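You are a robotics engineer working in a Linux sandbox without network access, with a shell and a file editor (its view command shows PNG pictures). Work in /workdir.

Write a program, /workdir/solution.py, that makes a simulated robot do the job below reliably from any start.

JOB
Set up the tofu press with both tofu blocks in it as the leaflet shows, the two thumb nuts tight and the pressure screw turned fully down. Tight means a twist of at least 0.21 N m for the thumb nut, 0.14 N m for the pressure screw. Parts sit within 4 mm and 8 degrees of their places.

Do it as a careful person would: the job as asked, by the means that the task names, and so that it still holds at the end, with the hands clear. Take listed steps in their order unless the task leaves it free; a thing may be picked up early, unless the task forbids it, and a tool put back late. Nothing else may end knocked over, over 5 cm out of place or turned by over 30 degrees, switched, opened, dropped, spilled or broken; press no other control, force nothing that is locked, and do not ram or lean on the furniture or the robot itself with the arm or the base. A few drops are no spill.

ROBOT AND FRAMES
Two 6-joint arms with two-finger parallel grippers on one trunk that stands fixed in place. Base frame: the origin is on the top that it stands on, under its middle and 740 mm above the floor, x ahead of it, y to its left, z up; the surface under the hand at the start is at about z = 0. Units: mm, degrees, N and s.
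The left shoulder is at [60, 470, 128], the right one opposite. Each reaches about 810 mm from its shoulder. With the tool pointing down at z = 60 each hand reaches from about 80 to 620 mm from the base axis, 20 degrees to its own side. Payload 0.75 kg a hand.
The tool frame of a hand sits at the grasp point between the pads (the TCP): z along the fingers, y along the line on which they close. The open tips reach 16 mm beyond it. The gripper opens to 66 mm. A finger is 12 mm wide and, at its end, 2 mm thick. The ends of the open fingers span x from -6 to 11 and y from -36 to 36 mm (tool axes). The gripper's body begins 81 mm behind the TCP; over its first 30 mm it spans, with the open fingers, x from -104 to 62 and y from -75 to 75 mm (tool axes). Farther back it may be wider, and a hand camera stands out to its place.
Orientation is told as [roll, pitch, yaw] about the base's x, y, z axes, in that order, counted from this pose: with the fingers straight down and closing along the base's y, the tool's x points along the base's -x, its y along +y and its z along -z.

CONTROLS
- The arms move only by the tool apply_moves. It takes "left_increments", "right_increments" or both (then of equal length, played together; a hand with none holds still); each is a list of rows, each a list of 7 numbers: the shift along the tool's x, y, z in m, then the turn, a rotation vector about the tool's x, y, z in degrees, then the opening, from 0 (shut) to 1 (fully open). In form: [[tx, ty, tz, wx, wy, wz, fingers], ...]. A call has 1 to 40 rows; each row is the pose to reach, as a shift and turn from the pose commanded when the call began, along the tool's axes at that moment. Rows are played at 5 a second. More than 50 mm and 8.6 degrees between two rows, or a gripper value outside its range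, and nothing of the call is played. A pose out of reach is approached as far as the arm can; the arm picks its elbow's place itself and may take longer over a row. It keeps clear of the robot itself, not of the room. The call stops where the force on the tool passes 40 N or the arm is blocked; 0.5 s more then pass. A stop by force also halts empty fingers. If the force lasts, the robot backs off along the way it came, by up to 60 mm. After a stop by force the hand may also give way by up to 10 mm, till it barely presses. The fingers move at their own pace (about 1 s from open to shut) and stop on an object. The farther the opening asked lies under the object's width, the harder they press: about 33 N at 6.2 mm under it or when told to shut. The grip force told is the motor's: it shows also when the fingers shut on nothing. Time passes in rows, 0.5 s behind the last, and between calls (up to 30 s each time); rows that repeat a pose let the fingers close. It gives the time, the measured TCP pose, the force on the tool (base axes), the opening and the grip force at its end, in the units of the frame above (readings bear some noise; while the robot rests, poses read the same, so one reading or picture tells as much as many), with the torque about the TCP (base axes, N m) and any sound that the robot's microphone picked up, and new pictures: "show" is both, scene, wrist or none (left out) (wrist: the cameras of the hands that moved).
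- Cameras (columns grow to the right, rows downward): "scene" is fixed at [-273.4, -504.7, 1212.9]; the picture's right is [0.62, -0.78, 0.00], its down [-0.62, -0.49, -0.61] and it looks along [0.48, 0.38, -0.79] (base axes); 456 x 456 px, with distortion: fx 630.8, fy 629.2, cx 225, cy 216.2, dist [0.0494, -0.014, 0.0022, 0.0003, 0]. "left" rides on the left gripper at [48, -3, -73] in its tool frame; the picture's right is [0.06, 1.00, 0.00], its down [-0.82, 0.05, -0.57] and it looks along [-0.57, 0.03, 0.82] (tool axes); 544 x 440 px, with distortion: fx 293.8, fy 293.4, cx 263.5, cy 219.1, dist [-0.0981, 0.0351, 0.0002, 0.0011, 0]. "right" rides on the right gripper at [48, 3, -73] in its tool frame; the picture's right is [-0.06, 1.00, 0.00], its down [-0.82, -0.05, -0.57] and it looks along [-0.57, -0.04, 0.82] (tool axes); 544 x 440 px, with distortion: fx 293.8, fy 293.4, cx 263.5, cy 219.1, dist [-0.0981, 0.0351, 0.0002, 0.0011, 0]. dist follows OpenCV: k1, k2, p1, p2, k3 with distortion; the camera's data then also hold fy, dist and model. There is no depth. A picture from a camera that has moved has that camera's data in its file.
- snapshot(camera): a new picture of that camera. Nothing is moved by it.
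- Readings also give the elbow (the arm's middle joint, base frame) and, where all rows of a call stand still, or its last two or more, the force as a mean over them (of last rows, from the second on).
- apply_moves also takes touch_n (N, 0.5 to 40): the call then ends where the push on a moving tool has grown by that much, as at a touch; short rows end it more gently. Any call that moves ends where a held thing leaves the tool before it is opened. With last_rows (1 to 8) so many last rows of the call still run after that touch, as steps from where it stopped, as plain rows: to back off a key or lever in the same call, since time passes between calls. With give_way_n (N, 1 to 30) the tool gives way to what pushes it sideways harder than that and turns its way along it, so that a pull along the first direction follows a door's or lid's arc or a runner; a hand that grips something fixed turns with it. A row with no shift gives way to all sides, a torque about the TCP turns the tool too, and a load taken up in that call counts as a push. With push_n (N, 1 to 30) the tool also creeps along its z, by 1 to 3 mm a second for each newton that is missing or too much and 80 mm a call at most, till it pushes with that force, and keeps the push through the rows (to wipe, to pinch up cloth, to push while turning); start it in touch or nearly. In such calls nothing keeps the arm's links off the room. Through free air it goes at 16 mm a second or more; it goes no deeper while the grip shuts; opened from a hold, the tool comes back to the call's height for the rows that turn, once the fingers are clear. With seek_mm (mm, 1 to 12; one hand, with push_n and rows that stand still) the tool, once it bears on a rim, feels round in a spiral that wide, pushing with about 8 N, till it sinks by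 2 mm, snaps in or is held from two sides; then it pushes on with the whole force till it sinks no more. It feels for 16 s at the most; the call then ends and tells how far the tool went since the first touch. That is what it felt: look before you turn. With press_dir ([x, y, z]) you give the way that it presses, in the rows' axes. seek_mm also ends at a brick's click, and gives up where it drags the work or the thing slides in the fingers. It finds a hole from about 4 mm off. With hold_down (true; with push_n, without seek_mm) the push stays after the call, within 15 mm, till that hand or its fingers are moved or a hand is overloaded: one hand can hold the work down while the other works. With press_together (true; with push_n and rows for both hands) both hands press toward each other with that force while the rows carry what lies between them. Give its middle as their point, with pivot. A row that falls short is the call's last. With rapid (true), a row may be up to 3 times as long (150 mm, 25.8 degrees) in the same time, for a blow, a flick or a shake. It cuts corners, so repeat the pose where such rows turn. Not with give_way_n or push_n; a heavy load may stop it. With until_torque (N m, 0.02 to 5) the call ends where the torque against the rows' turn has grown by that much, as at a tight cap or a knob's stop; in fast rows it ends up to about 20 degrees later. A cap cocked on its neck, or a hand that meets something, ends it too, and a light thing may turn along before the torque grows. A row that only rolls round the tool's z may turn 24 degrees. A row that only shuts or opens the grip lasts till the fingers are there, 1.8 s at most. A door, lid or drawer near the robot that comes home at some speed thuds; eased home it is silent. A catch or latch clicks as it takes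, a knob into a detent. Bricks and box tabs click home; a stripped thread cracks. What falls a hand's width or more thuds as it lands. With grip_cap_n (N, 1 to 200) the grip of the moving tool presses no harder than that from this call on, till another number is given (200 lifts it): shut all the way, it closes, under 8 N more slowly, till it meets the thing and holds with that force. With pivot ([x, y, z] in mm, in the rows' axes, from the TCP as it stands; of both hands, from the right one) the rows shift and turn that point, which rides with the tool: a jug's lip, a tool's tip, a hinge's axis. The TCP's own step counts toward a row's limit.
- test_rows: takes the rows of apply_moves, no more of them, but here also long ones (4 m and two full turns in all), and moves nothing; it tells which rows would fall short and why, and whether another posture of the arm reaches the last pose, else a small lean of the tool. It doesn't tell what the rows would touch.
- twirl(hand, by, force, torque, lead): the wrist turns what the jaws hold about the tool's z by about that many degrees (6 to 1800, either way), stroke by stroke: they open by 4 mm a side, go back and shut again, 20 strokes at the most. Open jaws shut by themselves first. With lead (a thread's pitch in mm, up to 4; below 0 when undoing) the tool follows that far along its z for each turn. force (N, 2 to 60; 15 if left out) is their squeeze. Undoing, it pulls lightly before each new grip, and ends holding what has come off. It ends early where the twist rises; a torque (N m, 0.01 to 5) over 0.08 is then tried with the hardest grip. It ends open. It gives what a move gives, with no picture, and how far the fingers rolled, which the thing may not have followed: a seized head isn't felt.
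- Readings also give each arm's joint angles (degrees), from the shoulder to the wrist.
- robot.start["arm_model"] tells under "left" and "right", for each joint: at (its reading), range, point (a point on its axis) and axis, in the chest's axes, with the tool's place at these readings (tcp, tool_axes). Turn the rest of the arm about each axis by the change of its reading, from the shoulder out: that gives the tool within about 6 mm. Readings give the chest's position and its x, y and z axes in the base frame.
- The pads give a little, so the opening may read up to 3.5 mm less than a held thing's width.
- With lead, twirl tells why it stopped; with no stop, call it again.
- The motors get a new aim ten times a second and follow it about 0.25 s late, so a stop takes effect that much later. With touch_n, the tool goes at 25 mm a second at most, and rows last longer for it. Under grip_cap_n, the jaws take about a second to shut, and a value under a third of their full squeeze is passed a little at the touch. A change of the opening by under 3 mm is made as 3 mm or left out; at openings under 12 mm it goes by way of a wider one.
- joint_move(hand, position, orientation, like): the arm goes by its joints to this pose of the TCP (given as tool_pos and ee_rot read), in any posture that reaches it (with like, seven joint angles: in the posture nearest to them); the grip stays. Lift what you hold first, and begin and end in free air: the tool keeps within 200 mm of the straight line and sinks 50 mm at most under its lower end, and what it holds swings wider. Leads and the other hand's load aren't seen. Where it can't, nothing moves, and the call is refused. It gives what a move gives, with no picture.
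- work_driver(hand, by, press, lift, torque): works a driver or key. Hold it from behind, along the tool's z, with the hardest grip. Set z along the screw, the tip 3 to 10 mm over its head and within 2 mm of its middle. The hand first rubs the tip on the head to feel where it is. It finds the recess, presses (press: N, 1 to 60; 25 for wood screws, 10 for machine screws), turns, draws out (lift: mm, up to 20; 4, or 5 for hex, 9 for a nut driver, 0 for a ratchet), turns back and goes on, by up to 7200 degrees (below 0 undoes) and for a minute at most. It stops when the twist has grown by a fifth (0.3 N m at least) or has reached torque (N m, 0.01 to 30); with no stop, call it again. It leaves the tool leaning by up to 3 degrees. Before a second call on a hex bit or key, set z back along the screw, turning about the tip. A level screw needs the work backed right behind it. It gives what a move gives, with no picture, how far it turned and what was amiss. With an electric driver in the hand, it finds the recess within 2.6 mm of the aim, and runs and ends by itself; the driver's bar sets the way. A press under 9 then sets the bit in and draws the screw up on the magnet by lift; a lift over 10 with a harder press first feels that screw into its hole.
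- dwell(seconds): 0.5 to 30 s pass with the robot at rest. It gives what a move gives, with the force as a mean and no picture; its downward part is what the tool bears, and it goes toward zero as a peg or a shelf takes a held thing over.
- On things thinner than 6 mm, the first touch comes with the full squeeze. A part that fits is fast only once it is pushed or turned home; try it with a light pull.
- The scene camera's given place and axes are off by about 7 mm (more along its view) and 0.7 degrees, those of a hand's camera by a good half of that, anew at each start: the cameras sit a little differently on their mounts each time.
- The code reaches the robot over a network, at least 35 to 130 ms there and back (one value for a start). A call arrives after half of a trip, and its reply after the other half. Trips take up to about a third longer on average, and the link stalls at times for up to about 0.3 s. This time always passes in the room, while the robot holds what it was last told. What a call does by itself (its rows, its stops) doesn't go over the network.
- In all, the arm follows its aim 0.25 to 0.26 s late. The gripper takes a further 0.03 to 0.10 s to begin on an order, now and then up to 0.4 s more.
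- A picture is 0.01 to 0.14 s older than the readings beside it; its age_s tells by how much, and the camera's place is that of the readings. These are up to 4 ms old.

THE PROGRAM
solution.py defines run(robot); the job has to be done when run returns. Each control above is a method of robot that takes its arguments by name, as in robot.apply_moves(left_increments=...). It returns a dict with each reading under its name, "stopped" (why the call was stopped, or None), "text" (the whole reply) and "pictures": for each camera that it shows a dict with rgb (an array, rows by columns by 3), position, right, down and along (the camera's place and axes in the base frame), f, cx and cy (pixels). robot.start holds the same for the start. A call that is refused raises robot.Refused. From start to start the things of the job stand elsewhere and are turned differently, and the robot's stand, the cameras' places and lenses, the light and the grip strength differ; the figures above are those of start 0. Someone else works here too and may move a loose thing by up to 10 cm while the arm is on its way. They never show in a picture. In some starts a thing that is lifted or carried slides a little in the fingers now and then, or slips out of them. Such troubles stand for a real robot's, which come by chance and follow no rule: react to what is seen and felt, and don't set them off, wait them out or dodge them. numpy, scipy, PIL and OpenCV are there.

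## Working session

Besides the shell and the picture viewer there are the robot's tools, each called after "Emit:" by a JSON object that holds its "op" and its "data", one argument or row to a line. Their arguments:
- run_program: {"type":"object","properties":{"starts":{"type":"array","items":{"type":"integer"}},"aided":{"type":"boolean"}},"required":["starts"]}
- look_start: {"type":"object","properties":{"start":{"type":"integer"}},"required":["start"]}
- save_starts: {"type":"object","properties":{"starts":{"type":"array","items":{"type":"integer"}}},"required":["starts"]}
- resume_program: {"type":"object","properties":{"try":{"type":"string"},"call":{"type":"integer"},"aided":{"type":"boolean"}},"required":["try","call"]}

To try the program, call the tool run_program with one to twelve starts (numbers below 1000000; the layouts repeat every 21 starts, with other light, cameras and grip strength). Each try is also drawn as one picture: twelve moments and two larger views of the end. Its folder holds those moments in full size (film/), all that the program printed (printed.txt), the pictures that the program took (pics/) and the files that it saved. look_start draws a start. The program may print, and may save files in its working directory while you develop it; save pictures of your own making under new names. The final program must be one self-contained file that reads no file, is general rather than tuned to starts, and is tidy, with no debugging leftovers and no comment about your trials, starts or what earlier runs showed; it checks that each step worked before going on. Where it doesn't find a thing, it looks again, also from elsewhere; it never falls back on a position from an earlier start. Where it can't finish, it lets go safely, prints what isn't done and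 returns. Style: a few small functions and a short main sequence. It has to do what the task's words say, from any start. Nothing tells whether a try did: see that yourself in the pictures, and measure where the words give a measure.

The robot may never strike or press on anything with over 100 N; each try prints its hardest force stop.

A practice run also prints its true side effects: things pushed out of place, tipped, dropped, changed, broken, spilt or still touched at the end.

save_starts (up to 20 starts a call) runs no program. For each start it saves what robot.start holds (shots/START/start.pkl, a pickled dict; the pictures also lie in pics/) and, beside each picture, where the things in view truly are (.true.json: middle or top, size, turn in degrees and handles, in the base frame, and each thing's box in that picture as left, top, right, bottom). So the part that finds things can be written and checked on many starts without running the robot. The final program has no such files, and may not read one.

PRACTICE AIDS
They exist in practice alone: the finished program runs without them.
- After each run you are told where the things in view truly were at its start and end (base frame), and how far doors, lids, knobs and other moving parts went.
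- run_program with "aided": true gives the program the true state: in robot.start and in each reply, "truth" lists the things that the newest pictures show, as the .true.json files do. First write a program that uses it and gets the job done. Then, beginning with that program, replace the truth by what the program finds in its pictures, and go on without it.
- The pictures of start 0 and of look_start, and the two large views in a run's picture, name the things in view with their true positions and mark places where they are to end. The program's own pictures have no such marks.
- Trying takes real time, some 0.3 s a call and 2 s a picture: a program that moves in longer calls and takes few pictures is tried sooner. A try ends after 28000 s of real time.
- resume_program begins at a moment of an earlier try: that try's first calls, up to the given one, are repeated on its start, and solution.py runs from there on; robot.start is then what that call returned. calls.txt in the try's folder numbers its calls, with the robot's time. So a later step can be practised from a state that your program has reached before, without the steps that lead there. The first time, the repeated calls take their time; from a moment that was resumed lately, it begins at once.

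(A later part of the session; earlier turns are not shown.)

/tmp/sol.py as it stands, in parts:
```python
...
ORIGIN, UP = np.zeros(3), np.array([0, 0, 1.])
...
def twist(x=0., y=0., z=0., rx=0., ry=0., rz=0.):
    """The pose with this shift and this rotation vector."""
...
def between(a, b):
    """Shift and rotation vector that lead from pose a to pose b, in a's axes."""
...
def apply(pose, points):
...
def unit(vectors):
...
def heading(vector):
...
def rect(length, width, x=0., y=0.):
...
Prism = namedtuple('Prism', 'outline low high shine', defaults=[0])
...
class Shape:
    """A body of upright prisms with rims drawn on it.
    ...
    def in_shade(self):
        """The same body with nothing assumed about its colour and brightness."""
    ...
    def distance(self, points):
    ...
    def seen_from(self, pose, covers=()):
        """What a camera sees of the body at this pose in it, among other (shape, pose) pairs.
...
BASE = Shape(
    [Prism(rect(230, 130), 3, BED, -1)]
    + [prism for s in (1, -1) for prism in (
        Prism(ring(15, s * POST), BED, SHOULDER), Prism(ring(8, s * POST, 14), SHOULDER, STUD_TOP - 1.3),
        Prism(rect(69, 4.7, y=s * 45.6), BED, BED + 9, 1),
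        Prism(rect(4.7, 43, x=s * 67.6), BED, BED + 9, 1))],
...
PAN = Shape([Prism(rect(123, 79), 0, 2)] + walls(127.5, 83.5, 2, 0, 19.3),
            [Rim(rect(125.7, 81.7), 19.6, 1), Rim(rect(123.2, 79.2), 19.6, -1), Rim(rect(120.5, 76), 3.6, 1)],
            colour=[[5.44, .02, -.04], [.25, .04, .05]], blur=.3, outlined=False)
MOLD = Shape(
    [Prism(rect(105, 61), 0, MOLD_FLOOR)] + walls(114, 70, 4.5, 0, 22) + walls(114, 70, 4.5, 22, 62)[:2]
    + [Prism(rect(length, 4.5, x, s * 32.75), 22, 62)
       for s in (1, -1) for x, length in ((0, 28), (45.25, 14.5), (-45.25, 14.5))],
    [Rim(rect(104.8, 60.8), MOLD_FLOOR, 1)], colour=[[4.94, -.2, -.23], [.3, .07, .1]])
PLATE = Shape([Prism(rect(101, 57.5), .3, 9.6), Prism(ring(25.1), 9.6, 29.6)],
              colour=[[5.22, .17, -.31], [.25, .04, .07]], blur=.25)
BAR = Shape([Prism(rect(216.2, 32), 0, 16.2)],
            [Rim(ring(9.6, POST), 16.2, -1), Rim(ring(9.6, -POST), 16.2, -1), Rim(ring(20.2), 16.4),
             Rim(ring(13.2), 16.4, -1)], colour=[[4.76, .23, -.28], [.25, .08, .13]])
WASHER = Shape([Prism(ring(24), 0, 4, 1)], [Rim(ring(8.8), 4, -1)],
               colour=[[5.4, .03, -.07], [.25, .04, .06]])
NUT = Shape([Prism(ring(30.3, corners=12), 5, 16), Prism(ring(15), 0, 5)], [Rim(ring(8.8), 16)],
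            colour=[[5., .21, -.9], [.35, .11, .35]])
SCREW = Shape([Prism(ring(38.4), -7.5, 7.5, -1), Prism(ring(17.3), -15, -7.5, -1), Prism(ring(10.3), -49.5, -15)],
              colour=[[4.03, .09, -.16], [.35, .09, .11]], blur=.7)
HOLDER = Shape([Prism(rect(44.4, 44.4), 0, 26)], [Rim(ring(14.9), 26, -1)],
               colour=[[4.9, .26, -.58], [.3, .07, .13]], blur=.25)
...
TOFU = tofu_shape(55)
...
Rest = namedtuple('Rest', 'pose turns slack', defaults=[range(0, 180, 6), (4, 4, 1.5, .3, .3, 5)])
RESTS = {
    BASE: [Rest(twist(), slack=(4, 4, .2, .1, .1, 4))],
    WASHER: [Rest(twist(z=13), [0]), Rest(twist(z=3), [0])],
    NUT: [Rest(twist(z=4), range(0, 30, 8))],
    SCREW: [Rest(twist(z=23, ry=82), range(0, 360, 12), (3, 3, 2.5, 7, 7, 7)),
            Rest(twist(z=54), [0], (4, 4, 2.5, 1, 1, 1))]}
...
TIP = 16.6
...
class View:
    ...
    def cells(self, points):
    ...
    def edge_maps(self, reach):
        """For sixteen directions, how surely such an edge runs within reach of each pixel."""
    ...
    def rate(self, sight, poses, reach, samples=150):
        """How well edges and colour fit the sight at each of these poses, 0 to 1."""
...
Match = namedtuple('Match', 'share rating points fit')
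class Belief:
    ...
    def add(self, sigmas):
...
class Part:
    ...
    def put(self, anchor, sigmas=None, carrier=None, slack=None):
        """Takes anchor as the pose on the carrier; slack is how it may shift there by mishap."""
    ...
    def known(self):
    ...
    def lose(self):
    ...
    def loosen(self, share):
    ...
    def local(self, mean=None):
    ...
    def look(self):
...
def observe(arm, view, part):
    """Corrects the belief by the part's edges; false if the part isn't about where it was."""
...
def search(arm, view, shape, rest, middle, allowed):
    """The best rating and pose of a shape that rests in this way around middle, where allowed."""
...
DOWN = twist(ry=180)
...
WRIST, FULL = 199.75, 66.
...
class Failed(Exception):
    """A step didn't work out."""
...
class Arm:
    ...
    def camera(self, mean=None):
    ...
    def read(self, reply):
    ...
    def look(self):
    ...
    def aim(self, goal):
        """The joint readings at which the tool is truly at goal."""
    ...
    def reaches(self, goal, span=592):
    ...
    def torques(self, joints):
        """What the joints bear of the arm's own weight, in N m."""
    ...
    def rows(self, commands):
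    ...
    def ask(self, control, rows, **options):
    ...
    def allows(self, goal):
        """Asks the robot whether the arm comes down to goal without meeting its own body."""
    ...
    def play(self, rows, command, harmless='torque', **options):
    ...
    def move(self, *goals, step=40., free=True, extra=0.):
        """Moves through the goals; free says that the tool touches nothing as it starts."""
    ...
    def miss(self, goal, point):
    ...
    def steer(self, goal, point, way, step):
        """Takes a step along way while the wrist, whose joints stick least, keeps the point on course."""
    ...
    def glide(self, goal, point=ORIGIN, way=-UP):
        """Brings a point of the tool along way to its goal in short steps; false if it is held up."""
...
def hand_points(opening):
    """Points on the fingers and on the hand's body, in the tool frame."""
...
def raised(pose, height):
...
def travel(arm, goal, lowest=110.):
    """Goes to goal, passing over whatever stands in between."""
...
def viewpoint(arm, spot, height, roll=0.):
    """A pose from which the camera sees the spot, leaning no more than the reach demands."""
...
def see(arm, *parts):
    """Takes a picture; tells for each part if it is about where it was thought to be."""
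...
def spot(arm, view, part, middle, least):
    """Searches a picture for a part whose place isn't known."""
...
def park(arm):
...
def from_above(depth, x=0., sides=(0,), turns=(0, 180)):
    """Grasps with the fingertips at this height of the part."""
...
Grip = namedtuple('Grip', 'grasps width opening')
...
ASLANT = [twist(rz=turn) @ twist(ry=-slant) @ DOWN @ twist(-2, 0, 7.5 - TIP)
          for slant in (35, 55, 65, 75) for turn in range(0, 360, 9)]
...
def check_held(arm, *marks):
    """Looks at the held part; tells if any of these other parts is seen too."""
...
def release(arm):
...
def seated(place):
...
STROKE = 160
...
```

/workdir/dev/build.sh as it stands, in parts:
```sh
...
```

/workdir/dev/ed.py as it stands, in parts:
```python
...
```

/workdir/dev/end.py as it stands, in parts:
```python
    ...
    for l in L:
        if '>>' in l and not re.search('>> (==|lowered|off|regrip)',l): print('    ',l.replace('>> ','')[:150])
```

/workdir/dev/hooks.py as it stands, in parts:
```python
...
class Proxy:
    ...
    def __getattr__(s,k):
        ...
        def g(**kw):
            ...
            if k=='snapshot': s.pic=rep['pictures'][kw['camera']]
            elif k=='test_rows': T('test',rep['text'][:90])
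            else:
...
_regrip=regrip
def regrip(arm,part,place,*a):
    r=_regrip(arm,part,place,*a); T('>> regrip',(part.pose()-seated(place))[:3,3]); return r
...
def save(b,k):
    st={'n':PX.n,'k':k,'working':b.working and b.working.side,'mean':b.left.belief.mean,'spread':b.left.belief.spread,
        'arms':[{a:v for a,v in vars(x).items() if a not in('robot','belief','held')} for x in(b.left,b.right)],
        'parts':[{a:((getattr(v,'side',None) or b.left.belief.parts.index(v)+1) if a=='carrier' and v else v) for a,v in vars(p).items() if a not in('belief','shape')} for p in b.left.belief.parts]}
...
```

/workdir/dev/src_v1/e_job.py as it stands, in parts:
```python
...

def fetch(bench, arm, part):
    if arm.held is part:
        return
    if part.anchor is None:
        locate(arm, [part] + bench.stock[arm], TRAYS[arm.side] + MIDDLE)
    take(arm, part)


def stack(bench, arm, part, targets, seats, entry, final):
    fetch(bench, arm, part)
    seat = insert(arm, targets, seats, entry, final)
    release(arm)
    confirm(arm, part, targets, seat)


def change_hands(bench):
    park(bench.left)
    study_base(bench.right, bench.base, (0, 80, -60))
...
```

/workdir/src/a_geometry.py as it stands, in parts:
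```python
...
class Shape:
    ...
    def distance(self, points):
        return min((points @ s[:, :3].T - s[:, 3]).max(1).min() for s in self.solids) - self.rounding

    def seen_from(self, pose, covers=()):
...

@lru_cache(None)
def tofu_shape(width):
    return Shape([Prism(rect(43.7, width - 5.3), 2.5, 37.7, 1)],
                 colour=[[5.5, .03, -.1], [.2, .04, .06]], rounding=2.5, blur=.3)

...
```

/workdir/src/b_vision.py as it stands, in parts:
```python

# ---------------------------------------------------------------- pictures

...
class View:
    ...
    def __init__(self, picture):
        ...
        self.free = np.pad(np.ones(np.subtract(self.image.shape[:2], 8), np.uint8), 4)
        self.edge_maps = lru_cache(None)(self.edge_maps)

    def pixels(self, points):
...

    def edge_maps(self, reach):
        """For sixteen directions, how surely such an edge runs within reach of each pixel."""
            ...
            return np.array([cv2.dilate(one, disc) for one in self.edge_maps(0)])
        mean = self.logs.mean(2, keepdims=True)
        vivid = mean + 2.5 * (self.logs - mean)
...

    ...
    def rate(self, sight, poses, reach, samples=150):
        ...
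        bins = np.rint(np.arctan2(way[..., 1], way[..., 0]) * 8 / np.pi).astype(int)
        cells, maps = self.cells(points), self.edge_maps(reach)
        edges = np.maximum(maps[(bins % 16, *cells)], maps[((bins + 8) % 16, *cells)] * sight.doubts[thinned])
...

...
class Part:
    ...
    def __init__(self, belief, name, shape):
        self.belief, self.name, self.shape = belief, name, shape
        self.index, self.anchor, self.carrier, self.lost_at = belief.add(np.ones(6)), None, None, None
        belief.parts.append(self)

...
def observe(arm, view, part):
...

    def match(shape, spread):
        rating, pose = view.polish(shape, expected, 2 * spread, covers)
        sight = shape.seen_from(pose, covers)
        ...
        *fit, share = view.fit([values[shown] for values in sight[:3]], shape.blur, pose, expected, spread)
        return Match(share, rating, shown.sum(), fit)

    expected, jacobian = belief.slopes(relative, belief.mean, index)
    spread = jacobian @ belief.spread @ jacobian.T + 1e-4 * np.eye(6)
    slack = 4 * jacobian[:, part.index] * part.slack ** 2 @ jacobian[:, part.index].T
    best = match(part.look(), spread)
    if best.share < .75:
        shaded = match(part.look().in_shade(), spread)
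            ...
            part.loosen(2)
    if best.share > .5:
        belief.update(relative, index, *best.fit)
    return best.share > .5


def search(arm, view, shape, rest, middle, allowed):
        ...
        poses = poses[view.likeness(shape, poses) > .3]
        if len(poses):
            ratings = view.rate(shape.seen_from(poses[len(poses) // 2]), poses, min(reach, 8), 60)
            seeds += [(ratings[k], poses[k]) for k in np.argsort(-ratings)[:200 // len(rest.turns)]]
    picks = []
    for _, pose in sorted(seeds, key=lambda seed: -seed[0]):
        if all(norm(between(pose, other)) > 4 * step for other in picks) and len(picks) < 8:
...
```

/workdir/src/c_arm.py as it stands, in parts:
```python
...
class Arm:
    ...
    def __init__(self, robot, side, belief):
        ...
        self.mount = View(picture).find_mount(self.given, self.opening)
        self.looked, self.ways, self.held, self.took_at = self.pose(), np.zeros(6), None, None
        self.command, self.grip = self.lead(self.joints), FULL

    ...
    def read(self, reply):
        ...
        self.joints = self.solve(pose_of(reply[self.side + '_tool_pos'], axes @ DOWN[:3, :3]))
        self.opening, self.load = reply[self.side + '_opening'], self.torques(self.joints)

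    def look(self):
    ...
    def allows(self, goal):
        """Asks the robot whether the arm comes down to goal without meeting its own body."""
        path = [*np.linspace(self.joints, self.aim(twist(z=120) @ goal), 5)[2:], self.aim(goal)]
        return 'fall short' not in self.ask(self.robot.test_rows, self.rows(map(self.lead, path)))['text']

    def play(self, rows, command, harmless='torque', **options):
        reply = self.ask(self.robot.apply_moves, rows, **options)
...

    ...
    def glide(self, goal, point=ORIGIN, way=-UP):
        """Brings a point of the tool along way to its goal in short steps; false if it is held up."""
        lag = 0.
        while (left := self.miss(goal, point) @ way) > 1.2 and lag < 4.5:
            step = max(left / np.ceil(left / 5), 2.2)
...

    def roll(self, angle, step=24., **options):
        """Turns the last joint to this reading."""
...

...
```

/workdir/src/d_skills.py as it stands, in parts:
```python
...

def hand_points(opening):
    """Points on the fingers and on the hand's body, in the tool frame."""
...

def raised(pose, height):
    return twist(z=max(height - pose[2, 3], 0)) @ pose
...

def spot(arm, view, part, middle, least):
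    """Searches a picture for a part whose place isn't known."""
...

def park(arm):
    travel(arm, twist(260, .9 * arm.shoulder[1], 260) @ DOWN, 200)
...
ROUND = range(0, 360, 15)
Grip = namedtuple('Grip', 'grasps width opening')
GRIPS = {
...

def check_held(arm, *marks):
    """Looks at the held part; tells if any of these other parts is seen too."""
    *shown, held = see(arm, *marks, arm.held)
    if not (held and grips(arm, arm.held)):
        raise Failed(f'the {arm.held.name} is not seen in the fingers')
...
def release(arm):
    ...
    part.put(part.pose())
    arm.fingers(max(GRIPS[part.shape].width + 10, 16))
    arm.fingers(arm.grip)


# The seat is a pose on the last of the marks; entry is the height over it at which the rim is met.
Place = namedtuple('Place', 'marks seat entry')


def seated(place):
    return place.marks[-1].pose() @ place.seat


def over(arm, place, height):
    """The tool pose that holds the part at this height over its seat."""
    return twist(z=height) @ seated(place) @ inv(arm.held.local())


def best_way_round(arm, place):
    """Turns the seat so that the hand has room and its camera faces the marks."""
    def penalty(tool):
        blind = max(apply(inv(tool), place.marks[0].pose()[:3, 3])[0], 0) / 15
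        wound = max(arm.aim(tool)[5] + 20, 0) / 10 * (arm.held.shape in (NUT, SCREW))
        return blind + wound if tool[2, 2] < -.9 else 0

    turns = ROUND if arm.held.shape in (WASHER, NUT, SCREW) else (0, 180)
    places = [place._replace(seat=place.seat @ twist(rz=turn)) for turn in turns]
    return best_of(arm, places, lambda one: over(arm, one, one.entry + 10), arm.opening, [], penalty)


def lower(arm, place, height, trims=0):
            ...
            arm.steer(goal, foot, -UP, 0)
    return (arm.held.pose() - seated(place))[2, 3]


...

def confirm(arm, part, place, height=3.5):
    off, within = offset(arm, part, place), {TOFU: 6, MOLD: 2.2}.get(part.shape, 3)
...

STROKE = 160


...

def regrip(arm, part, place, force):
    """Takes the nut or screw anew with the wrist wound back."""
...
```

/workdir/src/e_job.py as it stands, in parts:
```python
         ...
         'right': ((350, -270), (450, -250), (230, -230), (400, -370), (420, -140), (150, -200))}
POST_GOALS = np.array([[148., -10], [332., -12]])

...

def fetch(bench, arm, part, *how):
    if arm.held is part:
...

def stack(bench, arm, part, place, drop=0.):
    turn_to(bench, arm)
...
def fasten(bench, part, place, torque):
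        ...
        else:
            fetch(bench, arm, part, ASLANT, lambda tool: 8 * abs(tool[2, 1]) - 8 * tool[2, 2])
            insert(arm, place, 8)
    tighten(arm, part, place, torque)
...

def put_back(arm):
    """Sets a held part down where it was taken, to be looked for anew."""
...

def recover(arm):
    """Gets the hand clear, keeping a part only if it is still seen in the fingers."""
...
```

```bash
cd /workdir && cp -r src dev/src_v2 && cat > dev/e12.py <<'E'
exec(open('/workdir/dev/ed.py').read())
# geometry
sub(A,'''        return min((points @ s[:, :3].T - s[:, 3]).max(1).min() for s in self.solids) - self.rounding
''','''        return np.min([(points @ s[:, :3].T - s[:, 3]).max(1) for s in self.solids], 0) - self.rounding
''')
sub(A,'''

@lru_cache(None)
def tofu_shape''','''HAND = Shape([Prism(rect(166, 150, x=-21), -111, -81), Prism(rect(110, 110), -260, -111),
              Prism(rect(40, 44, x=50), -81, -60)])


@lru_cache(None)
def tofu_shape''')
# vision
sub(B,"        self.edge_maps = lru_cache(None)(self.edge_maps)\n","        self.maps = {}\n")
cut(B,"    def edge_maps(self, reach):","        mean = self.logs.mean(2, keepdims=True)",'''    def edges_within(self, reach):
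        if reach not in self.maps:
            disc = cv2.getStructuringElement(cv2.MORPH_ELLIPSE, (2 * reach + 1,) * 2)
            self.maps[reach] = np.array([cv2.dilate(one, disc) for one in self.edges_within(0)]) if reach else self.edges()
        return self.maps[reach]

    def edges(self):
        """For sixteen directions, how surely such an edge runs through each pixel."""
''')
sub(B,"self.cells(points), self.edge_maps(reach)","self.cells(points), self.edges_within(reach)")
sub(B,'''        self.index, self.anchor, self.carrier, self.lost_at = belief.add(np.ones(6)), None, None, None
''','''        self.index, self.anchor, self.carrier = belief.add(np.ones(6)), None, None
        self.lost_at, self.taken_with, self.missed_with = None, None, []
''')
cut(B,"    best = match(part.look(), spread)\n","    if best.share > .5:\n",'''    best = match(spread)
    if best.share < .9:
        moved = match(spread + slack)
        if moved.share > .6 and moved.share + moved.rating > best.share + best.rating + .1 + 4 / moved.points:
            best = moved
            part.loosen(2)
''')
sub(B,"    def match(shape, spread):\n","    def match_as(shape, spread):\n")
sub(B,'''        return Match(share, rating, shown.sum(), fit)
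''','''        return Match(share, rating, shown.sum(), fit)

    def match(spread):
        lit = match_as(part.look(), spread)
        shaded = match_as(part.look().in_shade(), spread) if lit.share < .75 else lit
        return shaded if shaded.share > max(lit.share + .1, .65) else lit
''')
cut(B,"        if len(poses):\n","    picks = []",'''        if len(poses):
            ratings = np.concatenate([view.rate(shape.seen_from(some[len(some) // 2]), some, min(reach, 8), 60)
                                      for some in np.array_split(poses, len(poses) // 1500 + 1)])
            seeds += [(ratings[k], poses[k]) for k in np.argsort(-ratings)[:200 // len(rest.turns)]]
''')
# arm
sub(C,"self.looked, self.ways, self.held, self.took_at = self.pose(), np.zeros(6), None, None","self.looked, self.ways, self.held, self.hold = self.pose(), np.zeros(6), None, None")
sub(C,"        self.opening, self.load = reply[self.side + '_opening'], self.torques(self.joints)\n",
"""        self.opening, self.force = reply[self.side + '_opening'], np.array(reply[self.side + '_ft_force'])
        self.load = self.torques(self.joints)
""")
cut(C,"        path = [*np.linspace(self.joints, self.aim(twist(z=120)","    def play(",'''        above = self.aim(twist(z=60) @ goal)
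        path = [*np.linspace(self.joints, above, 2 + int(abs(above - self.joints).max() / 60))[1:], self.aim(goal)]
        return 'body' not in self.ask(self.robot.test_rows, self.rows(map(self.lead, path)))['text']

''')
cut(C,"        lag = 0.\n","    def roll(",'''        lag = push = 0.
        while (left := self.miss(goal, point) @ way) > 1.2 and push < 11 and lag < (4.5 if push > 3.8 else 12):
            step = max(left / np.ceil(left / 5), 2.2) + (push < 3.8) * min(lag, left) / 2
            self.steer(goal, point, way, step)
            lag, push = max(lag + step - left + self.miss(goal, point) @ way - .5, 0), -self.force @ way
        return left < 2

''')
# skills
cut(D,"def hand_points(opening):","def raised(",'''def finger_points(opening):
    sections = np.array([[-2.4, 7.4, 2.5, TIP], [-14, 14, 16, -15], [-22, 18, 28, -50]])
    cuts = np.concatenate([np.linspace(a, b, 7) for a, b in zip(sections, sections[1:])])
    return np.array([[x, side * (opening / 2 + y), z] for *xs, thick, z in cuts
                     for x in np.linspace(*xs, 4) for y in (0, thick) for side in (1, -1)])


def clearance(arm, tool, opening, skip=()):
    """Room between the hand at this pose, with what it holds, and all that is known."""
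    fingers, body = apply(tool, finger_points(opening)), apply(tool, HAND.points[::8])
    room = [norm(np.r_[fingers, body][:, :2], axis=1).min() - 20, body[:, 2].min() - 15, fingers[:, 2].min() - 4]
    if arm.held:
        fingers = np.r_[fingers, apply(tool @ arm.held.local(), arm.held.shape.points)]
    for part in arm.belief.parts:
        if part.known and part is not arm.held and part not in skip:
            into = inv(part.pose()) @ tool
            room += [part.shape.distance(apply(inv(part.pose()), fingers)).min(),
                     HAND.distance(apply(inv(into), part.shape.points)).min()]
    return min(room)


''')
cut(D,"def spot(arm, view","def park(",'''def spot(arm, view, part, middle, least, close=False):
    """Searches a picture for a part; gives a place that is worth a closer look if it can't be sure."""
    def allowed(grid):
        free = (norm(grid, axis=1) > 70) & (norm(grid - middle, axis=1) < (70 if close else 330))
        for other in arm.belief.parts:
            if other.known and other is not arm.held and {part.shape, other.shape} != {SCREW, HOLDER}:
                level = np.full(len(grid), apply(other.pose(), other.shape.spots)[:, 2].mean())
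                free &= (other.shape.distance(apply(inv(other.pose()), np.c_[grid, level])) > 7) | (part.shape is BASE)
        return free

    rating, pose, slack = max((search(arm, view, part.shape, rest, middle, allowed)
                               for rest in RESTS.get(part.shape, [Rest(twist(z=4))])), key=lambda found: found[0])
    if part.shape is BASE and part.lost_at is not None and (inv(part.lost_at) @ pose)[0, 0] < 0:
        pose = pose @ twist(rz=180)
    whole = view.free[view.cells(apply(inv(arm.camera()) @ pose, part.shape.points))].mean() > .8
    if rating > least and (whole or close):
        part.put(pose, slack=slack)
        if not observe(arm, view, part):
            part.anchor = None
    return pose[:2, 3] if rating > .6 and not part.known else None


def locate(arm, wanted, places, others=()):
    """Looks from one place after another until the wanted part is found, noting others on the way."""
    places = places if wanted.lost_at is None else [wanted.lost_at[:2, 3], *places]
    for least, roll, height in ((.72, 0, 260), (.69, 60, 200), (.66, -60, 230)):
        for middle in places:
            travel(arm, viewpoint(arm, middle, height, roll), 200)
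            view, hints = arm.look(), {}
            for part in sorted(dict.fromkeys([wanted, *others]), key=lambda part: not part.known):
                if part.anchor is None:
                    hints[part] = spot(arm, view, part, middle, .73)
                elif not part.carrier:
                    observe(arm, view, part)
            if hints.get(wanted) is not None:
                poses = [viewpoint(arm, hints[wanted], near, roll) for near in (230, 190, 150, 120)]
                roomy = [pose for pose in poses if clearance(arm, pose, FULL) > 25 and wanted.shape is not BASE]
                travel(arm, (poses[:1] + roomy)[-1], 200)
                spot(arm, arm.look(), wanted, hints[wanted], least, close=True)
            if wanted.known:
                return
    raise Failed(f'the {wanted.name} is nowhere to be seen')


''')
cut(D,"Grip = namedtuple(","def check_held(",'''Grip = namedtuple('Grip', 'grasps width opening play force', defaults=[3, 200])
GRIPS = {
    PAN: Grip(from_above(10.5, -25, (40.5, -40.5)), 2, 18, 1.2),
    MOLD: Grip(from_above(48, 0, (32.75, -32.75)), 4.5, 20),
    TOFU: Grip(from_above(29, 1), 49, 66, 5, 3.3),
    PLATE: Grip(from_above(16, 2, turns=(90, 270)), 25.5, 40),
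    BAR: Grip(from_above(8.5), 32, 45),
    WASHER: Grip(from_above(-1.5, 2, turns=(-12, 0, 12, 168, 180, 192)), 24, 36),
    NUT: Grip(from_above(8.7, 2, turns=range(15, 360, 30)), 28, 44),
    SCREW: Grip([twist(rz=turn) @ twist(ry=-slant) @ DOWN @ twist(-2, 0, 7.5 - TIP)
                 for slant in (35, 55, 65, 75) for turn in range(0, 360, 9)], 38, 52)}
BY_SHAFT = Grip([twist(z=-32, rz=turn) @ twist(ry=-slant) @ DOWN @ twist(0, 0, 6 - TIP, rz=roll)
                 for slant in (75, 90, 105) for turn in ROUND for roll in (0, 180)], 9.5, 24)


class Cramped(Failed):
    """There is no room for the hand."""


def best_of(arm, options, tool_of, opening, skip=(), penalty=lambda tool: 0, least=-20):
    """The option whose tool pose has room around it and needs little rolling of the wrist."""
    rated = []
    for option in options:
        tool = tool_of(option)
        if arm.reaches(tool, 603):
            room = min(clearance(arm, tool @ twist(z=-back), opening, skip) for back in (0, 50))
            joints, outreach = arm.aim(tool), apply(tool, HAND.points)[:, 0].max()
            if room > least:
                rated.append((min(room, 8) - abs(joints[5]) / 90 - abs(joints[3]) / 90 - max(35 - joints[4], 0) / 8
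                              - max(outreach - 530, 0) / 30 - penalty(tool), option))
    for _, option in sorted(rated, key=lambda pair: -pair[0]):
        if arm.allows(tool_of(option) @ twist(z=4)):
            return option
    raise Cramped(f'the {arm.side} arm has no way to reach there')


def grips(arm):
    return abs(arm.opening - arm.hold.width + .5) < arm.hold.play


def pinch(arm, part, hold):
    arm.hold = hold
    arm.fingers(0, grip_cap_n=hold.force)
    arm.fingers(0)
    if not grips(arm):
        raise Failed(f'the fingers shut to {arm.opening:.0f} mm on the {part.name}')


def reach_for(arm, part, grasp, hold):
    """Comes up to the part, looking twice on the way, and shuts the fingers on it."""
    others = [other for other in arm.belief.parts if other is not part and other.known
              and norm((other.pose() - part.pose())[:2, 3]) < 110]
    for back, arm.grip in ((62, FULL), (26, hold.opening + 6)):
        travel(arm, part.pose() @ grasp @ twist(z=-back))
        if not see(arm, part, *others)[0]:
            part.lose()
            raise Failed(f'the {part.name} is no longer there')
    goal, arm.grip = part.pose() @ grasp, hold.opening
    part.missed_with.append(goal[:3, 1])
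    if not arm.glide(goal, way=goal[:3, 2]) and norm(between(arm.pose(), goal)[:3]) > 5:
        raise Failed(f'the fingers could not get round the {part.name}')
    pinch(arm, part, hold)
    part.missed_with.pop()


def take(arm, part, hold=None):
    def penalty(tool):
        return 8 * abs(tool[2, 1]) - 8 * tool[2, 2] + sum(4 * (tool[:3, 1] @ way) ** 4 for way in part.missed_with)

    hold = hold or GRIPS[part.shape]
    grasp = best_of(arm, hold.grasps, lambda grasp: part.pose() @ grasp, hold.opening, [part], penalty,
                    1 if hold is GRIPS[SCREW] else -20)
    try:
        reach_for(arm, part, grasp, hold)
    except Failed:
        if part.known and not part.carrier:
            part.lose()
        raise
    x, _, z, _, pitch, _ = between(arm.pose(), part.pose() @ grasp)
    wobble = 1.8 if part.shape in (PAN, MOLD, TOFU) else .6
    part.put(twist(x, 0, z, ry=pitch) @ inv(grasp), (.4, .2, .3, wobble, wobble, wobble), arm)
    arm.held, part.taken_with = part, arm.pose()
    arm.move(twist(z=40) @ arm.pose(), step=15)
    check_held(arm)


''')
sub(D,"grips(arm, arm.held)","grips(arm)")
sub(D,"max(GRIPS[part.shape].width + 10, 16)","max(arm.hold.width + 10, 16)")
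sub(D,'''    arm.fingers(arm.grip)

''','''    arm.fingers(arm.grip)


def put_back(arm):
    """Sets a held part down where it was taken, to be looked for anew."""
    part = arm.held
    if part is None:
        return
    if grips(arm):
        travel(arm, twist(z=30) @ part.taken_with)
        arm.glide(part.taken_with)
    release(arm)
    part.lose()
    arm.move(twist(z=50) @ arm.pose(), step=15, free=False)


def lay_handily(arm, screw, spots):
    """Moves a screw that lies awkwardly to one of these free spots, its head toward the arm."""
    def penalty(tool):
        return -4 * (tool @ screw.local())[:3, 2] @ unit(arm.shoulder - tool[:3, 3])

    take(arm, screw, BY_SHAFT)
    height = 5 - apply(DOWN @ screw.local(), SCREW.points)[:, 2].min()
    tools = [twist(*spot, height, rz=turn) @ DOWN for spot in spots for turn in ROUND]
    screw.taken_with = best_of(arm, tools, lambda tool: tool, 60, penalty=penalty)
    put_back(arm)

''')
sub(D,"arm.opening, [], penalty)","arm.opening, penalty=penalty)")
cut(D,"def confirm(","# ------------------------------------------------------------",'''def confirm(arm, part, place):
    aside, above, askew = {TOFU: (6, 8, 10), MOLD: (2.2, 3.5, 3), NUT: (3, 1.5, 3), SCREW: (3, 1.5, 3)}.get(part.shape, (3, 3.5, 3))
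    off = offset(arm, part, place)
    if norm(off[:2]) > aside or off[2] > above or norm(off[3:5]) > askew:
        raise Failed(f'the {part.name} does not sit right')
    if part.shape is TOFU:
        part.put(place.seat, np.ones(6), place.marks[-1])
    part.slack = np.array([1, 1, .1, .1, .1, 1]) * (1.5 if part.shape in (MOLD, TOFU, PLATE) else .3)


''')
sub(D,"STROKE = 160\n","""STROKE, FIRM, RUBBING = 160, .33, .09
TURNING = {NUT: Grip(from_above(1, turns=ROUND), 28, 48, force=16),
           SCREW: Grip(from_above(-6, turns=ROUND), 38, 58, force=16)}
""")
cut(D,"def regrip(","",'''def height_of(part, place):
    return (part.pose() - seated(place))[2, 3]


def regrip(arm, part, place, hard):
    """Takes the nut or screw anew with the wrist wound back: lightly on the wrist's axis, or hard with mid pad."""
    hold, height = TURNING[part.shape], height_of(part, place)
    arm.grip, grasp = hold.opening, hold.grasps[0]
    upright = seated(place) @ twist(z=height + 12 - grasp[2, 3] + TIP + part.shape.spots[0, 2] - 5) @ grasp
    arm.move(upright @ twist(rz=heading((inv(upright) @ arm.pose())[:, 0])), free=False)
    arm.roll(-STROKE / 2 if hard else -STROKE)
    place.marks[0].loosen(.3)
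    part.put(twist(z=height) @ place.seat, (.4, .4, 2, .3, .3, 15), place.marks[-1], (1, 1, 4, 1, 1, 1))
    if not see(arm, *place.marks, part)[-1]:
        raise Failed(f'the {part.name} is not seen on its thread')
    axis = twist(*part.pose()[:3, 3] + UP * grasp[2, 3]) @ DOWN
    goal = axis @ twist(rz=heading((inv(axis) @ arm.pose())[:, 0])) @ twist(x=-1.7 * hard)
    if not arm.glide(goal) and arm.miss(goal, ORIGIN)[2] < -5:
        raise Failed(f'the fingers could not get round the {part.name}')
    pinch(arm, part, hold._replace(force=200) if hard else hold)


def strain(arm):
    """Turns on in small steps till the twist is firm or the pads begin to slip; gives the most that was borne."""
    opening, most = arm.opening, 0.
    for _ in range(40):
        borne = arm.roll(arm.command[5] + 2)[arm.side + '_moment'][2] - RUBBING
        most = max(most, borne)
        if most > FIRM or arm.opening < opening - 2 or borne < most - .2:
            break
    return most


def tighten(arm, part, place, torque):
    """Turns a nut or screw down, stroke by stroke, until it is on its seat and has borne this torque."""
    hold, snug, borne = TURNING[part.shape], False, [0, 0]
    above = seated(place) @ twist(z=height_of(part, place) + 22)
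    travel(arm, above @ best_of(arm, hold.grasps, lambda grasp: above @ grasp, hold.opening, [part]))
    for _ in range(20):
        regrip(arm, part, place, snug)
        if snug:
            borne.append(strain(arm))
            snug = borne[-1] > .12
        else:
            snug = bool(arm.roll(STROKE - 10, 24 if height_of(part, place) > 2.5 else 10, until_torque=.12)['stopped'])
        arm.fingers(hold.opening)
        if borne[-1] > FIRM or min(borne[-2:]) > torque + .04:
            arm.move(twist(z=40) @ arm.pose(), step=20, free=False)
            return confirm(arm, part, place)
    raise Failed(f'the {part.name} does not get tight')
''')
sub(D,"    return (arm.held.pose() - seated(place))[2, 3]\n","    return height_of(arm.held, place)\n")
s=open(D).read(); h='''def height_of(part, place):
    return (part.pose() - seated(place))[2, 3]


'''
s=s.replace(h,'').replace('def over(arm',h+'def over(arm'); open(D,'w').write(s)
sub(D,"    upright = seated(place) @ twist(z=height + 12 - grasp[2, 3] + TIP + part.shape.spots[0, 2] - 5) @ grasp\n","    upright = seated(place) @ twist(z=height + 22) @ grasp\n")
# job
sub(J,"POST_GOALS = np.array([[148., -10], [332., -12]])","POST_GOALS = np.array([[147., -10], [330.7, -20]])")
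cut(J,"def fetch(","def stack(",'''def fetch(bench, arm, part):
    if not part.known:
        locate(arm, part, TRAYS[arm.side] + MIDDLE, bench.stock[arm])
    if arm.held is not part:
        take(arm, part)


def fetch_screw(bench, arm):
    """Takes the screw by its head, laying it somewhere else first if the hand has no room for that."""
    try:
        fetch(bench, arm, bench.screw)
    except Cramped:
        lay_handily(arm, bench.screw, [part.taken_with[:2, 3] for part in (bench.plate, bench.bar)])
        fetch(bench, arm, bench.screw)


''')
sub(J,"            fetch(bench, arm, part, ASLANT, lambda tool: 8 * abs(tool[2, 1]) - 8 * tool[2, 2])\n","            fetch_screw(bench, arm)\n")
cut(J,"def put_back(arm):","def recover(","")
sub(J,"grips(arm, arm.held)","grips(arm)")
# hooks
sub(H,"def regrip(arm,part,place,*a):","_strain=strain\ndef strain(arm): r=_strain(arm); T('>> strain',round(r,2)); return r\ndef regrip(arm,part,place,*a):")
sub(H,"T('test',rep['text'][:90])","T('test',rep['text'][:400])")
sub(H,"if a not in('robot','belief','held')} for x","if a not in('robot','belief','held')} for x")
E
python3 dev/e12.py && sed -i "s/|regrip)'/|regrip|strain)'/" dev/end.py && LOUD=0 dev/build.sh && grep -h " test " runs/043*/trace.txt | grep -v "every row" | head -3; grep -rh "robot's body" runs/043*/printed.txt runs/043*/calls.txt | head -2; grep -rn "robot's body" runs/04*/trace.txt | head
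```

```text
50 test left hand would fall short: row 4 (row 4: the arm would meet the robot's body; short by 11
210 test left hand would fall short: row 3, 4 (row 3: joint 6 at its end (1 is at the shoulder); sh
184 test left hand would fall short: row 3, 4 (row 3: joint 6 at its end (1 is at the shoulder); sh
runs/043_start0/trace.txt:79:50 test left hand would fall short: row 4 (row 4: the arm would meet the robot's body; short by 11
```

```bash
cd /workdir && python3 - <<'E'
exec(open('/workdir/dev/ed.py').read())
sub(C,"        return 'body' not in self.ask(self.robot.test_rows, self.rows(map(self.lead, path)))['text']\n",
"""        verdict = self.ask(self.robot.test_rows, self.rows(map(self.lead, path)))['text']
        return 'fall short' not in verdict or 'stretched' in verdict
""")
E
LOUD=0 dev/build.sh; cat > dev/o1.py <<'E'
exec(open('/workdir/dev/prof.py').read().split("if __name__")[0])
np.set_printoptions(precision=1,suppress=True,linewidth=200)
R.test_rows=staticmethod(lambda **k:{'text':'ok'}); R.Refused=KeyError
import resource
for run,n,mid in (('043_start13',774,(230,-230)),('043_start4',None,None)):
    b=load('/workdir/runs/%s/ck11.pkl'%run); arm=b.right
    for p in arm.belief.parts: p.missed_with=[]
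    if n:
        snap(run,n); v=arm.look(); t=time.process_time(); print(spot(arm,v,b.screw,mid,.69),b.screw.known,time.process_time()-t)
    print(b.screw.pose()[:3,3],b.screw.pose()[:3,2])
    for hold in (GRIPS[SCREW],BY_SHAFT):
        t=time.process_time()
        try:
            g=best_of(arm,hold.grasps,lambda g:b.screw.pose()@g,hold.opening,[b.screw],lambda tool:8*abs(tool[2,1])-8*tool[2,2],1 if hold is not BY_SHAFT else -20)
            tool=b.screw.pose()@g; print(tool[:3,3],tool[:3,2],tool[:3,0],arm.aim(tool),clearance(arm,tool,hold.opening,[b.screw]))
        except Failed as e: print(e)
        print(time.process_time()-t)
print(resource.getrusage(0).ru_maxrss/1e3)
E
python3 dev/o1.py
```

```text
None True 17.843491613999998
[ 126.3 -148.8   22.9] [ 0.4  0.9 -0. ]
the right arm has no way to reach there
1.0349049240000028
[ 114.  -178.3   33.6] [ 0. -0. -1.] [-0.4 -0.9  0. ] [ 83.1   2.5 127.4  -6.4  51.   17.4] 12.304437222888804
1.232299770000001
[ 432.2 -380.3   24.2] [-0.3 -0.9  0. ]
the right arm has no way to reach there
1.3481236380000006
[ 442.1 -346.5   32.8] [ 0.  -0.3 -0.9] [-0.3 -0.9  0.3] [ 26.9  22.  101.3 -18.8  64.7 -35.9] 9.002653647322393
1.1766444600000021
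314.904
```

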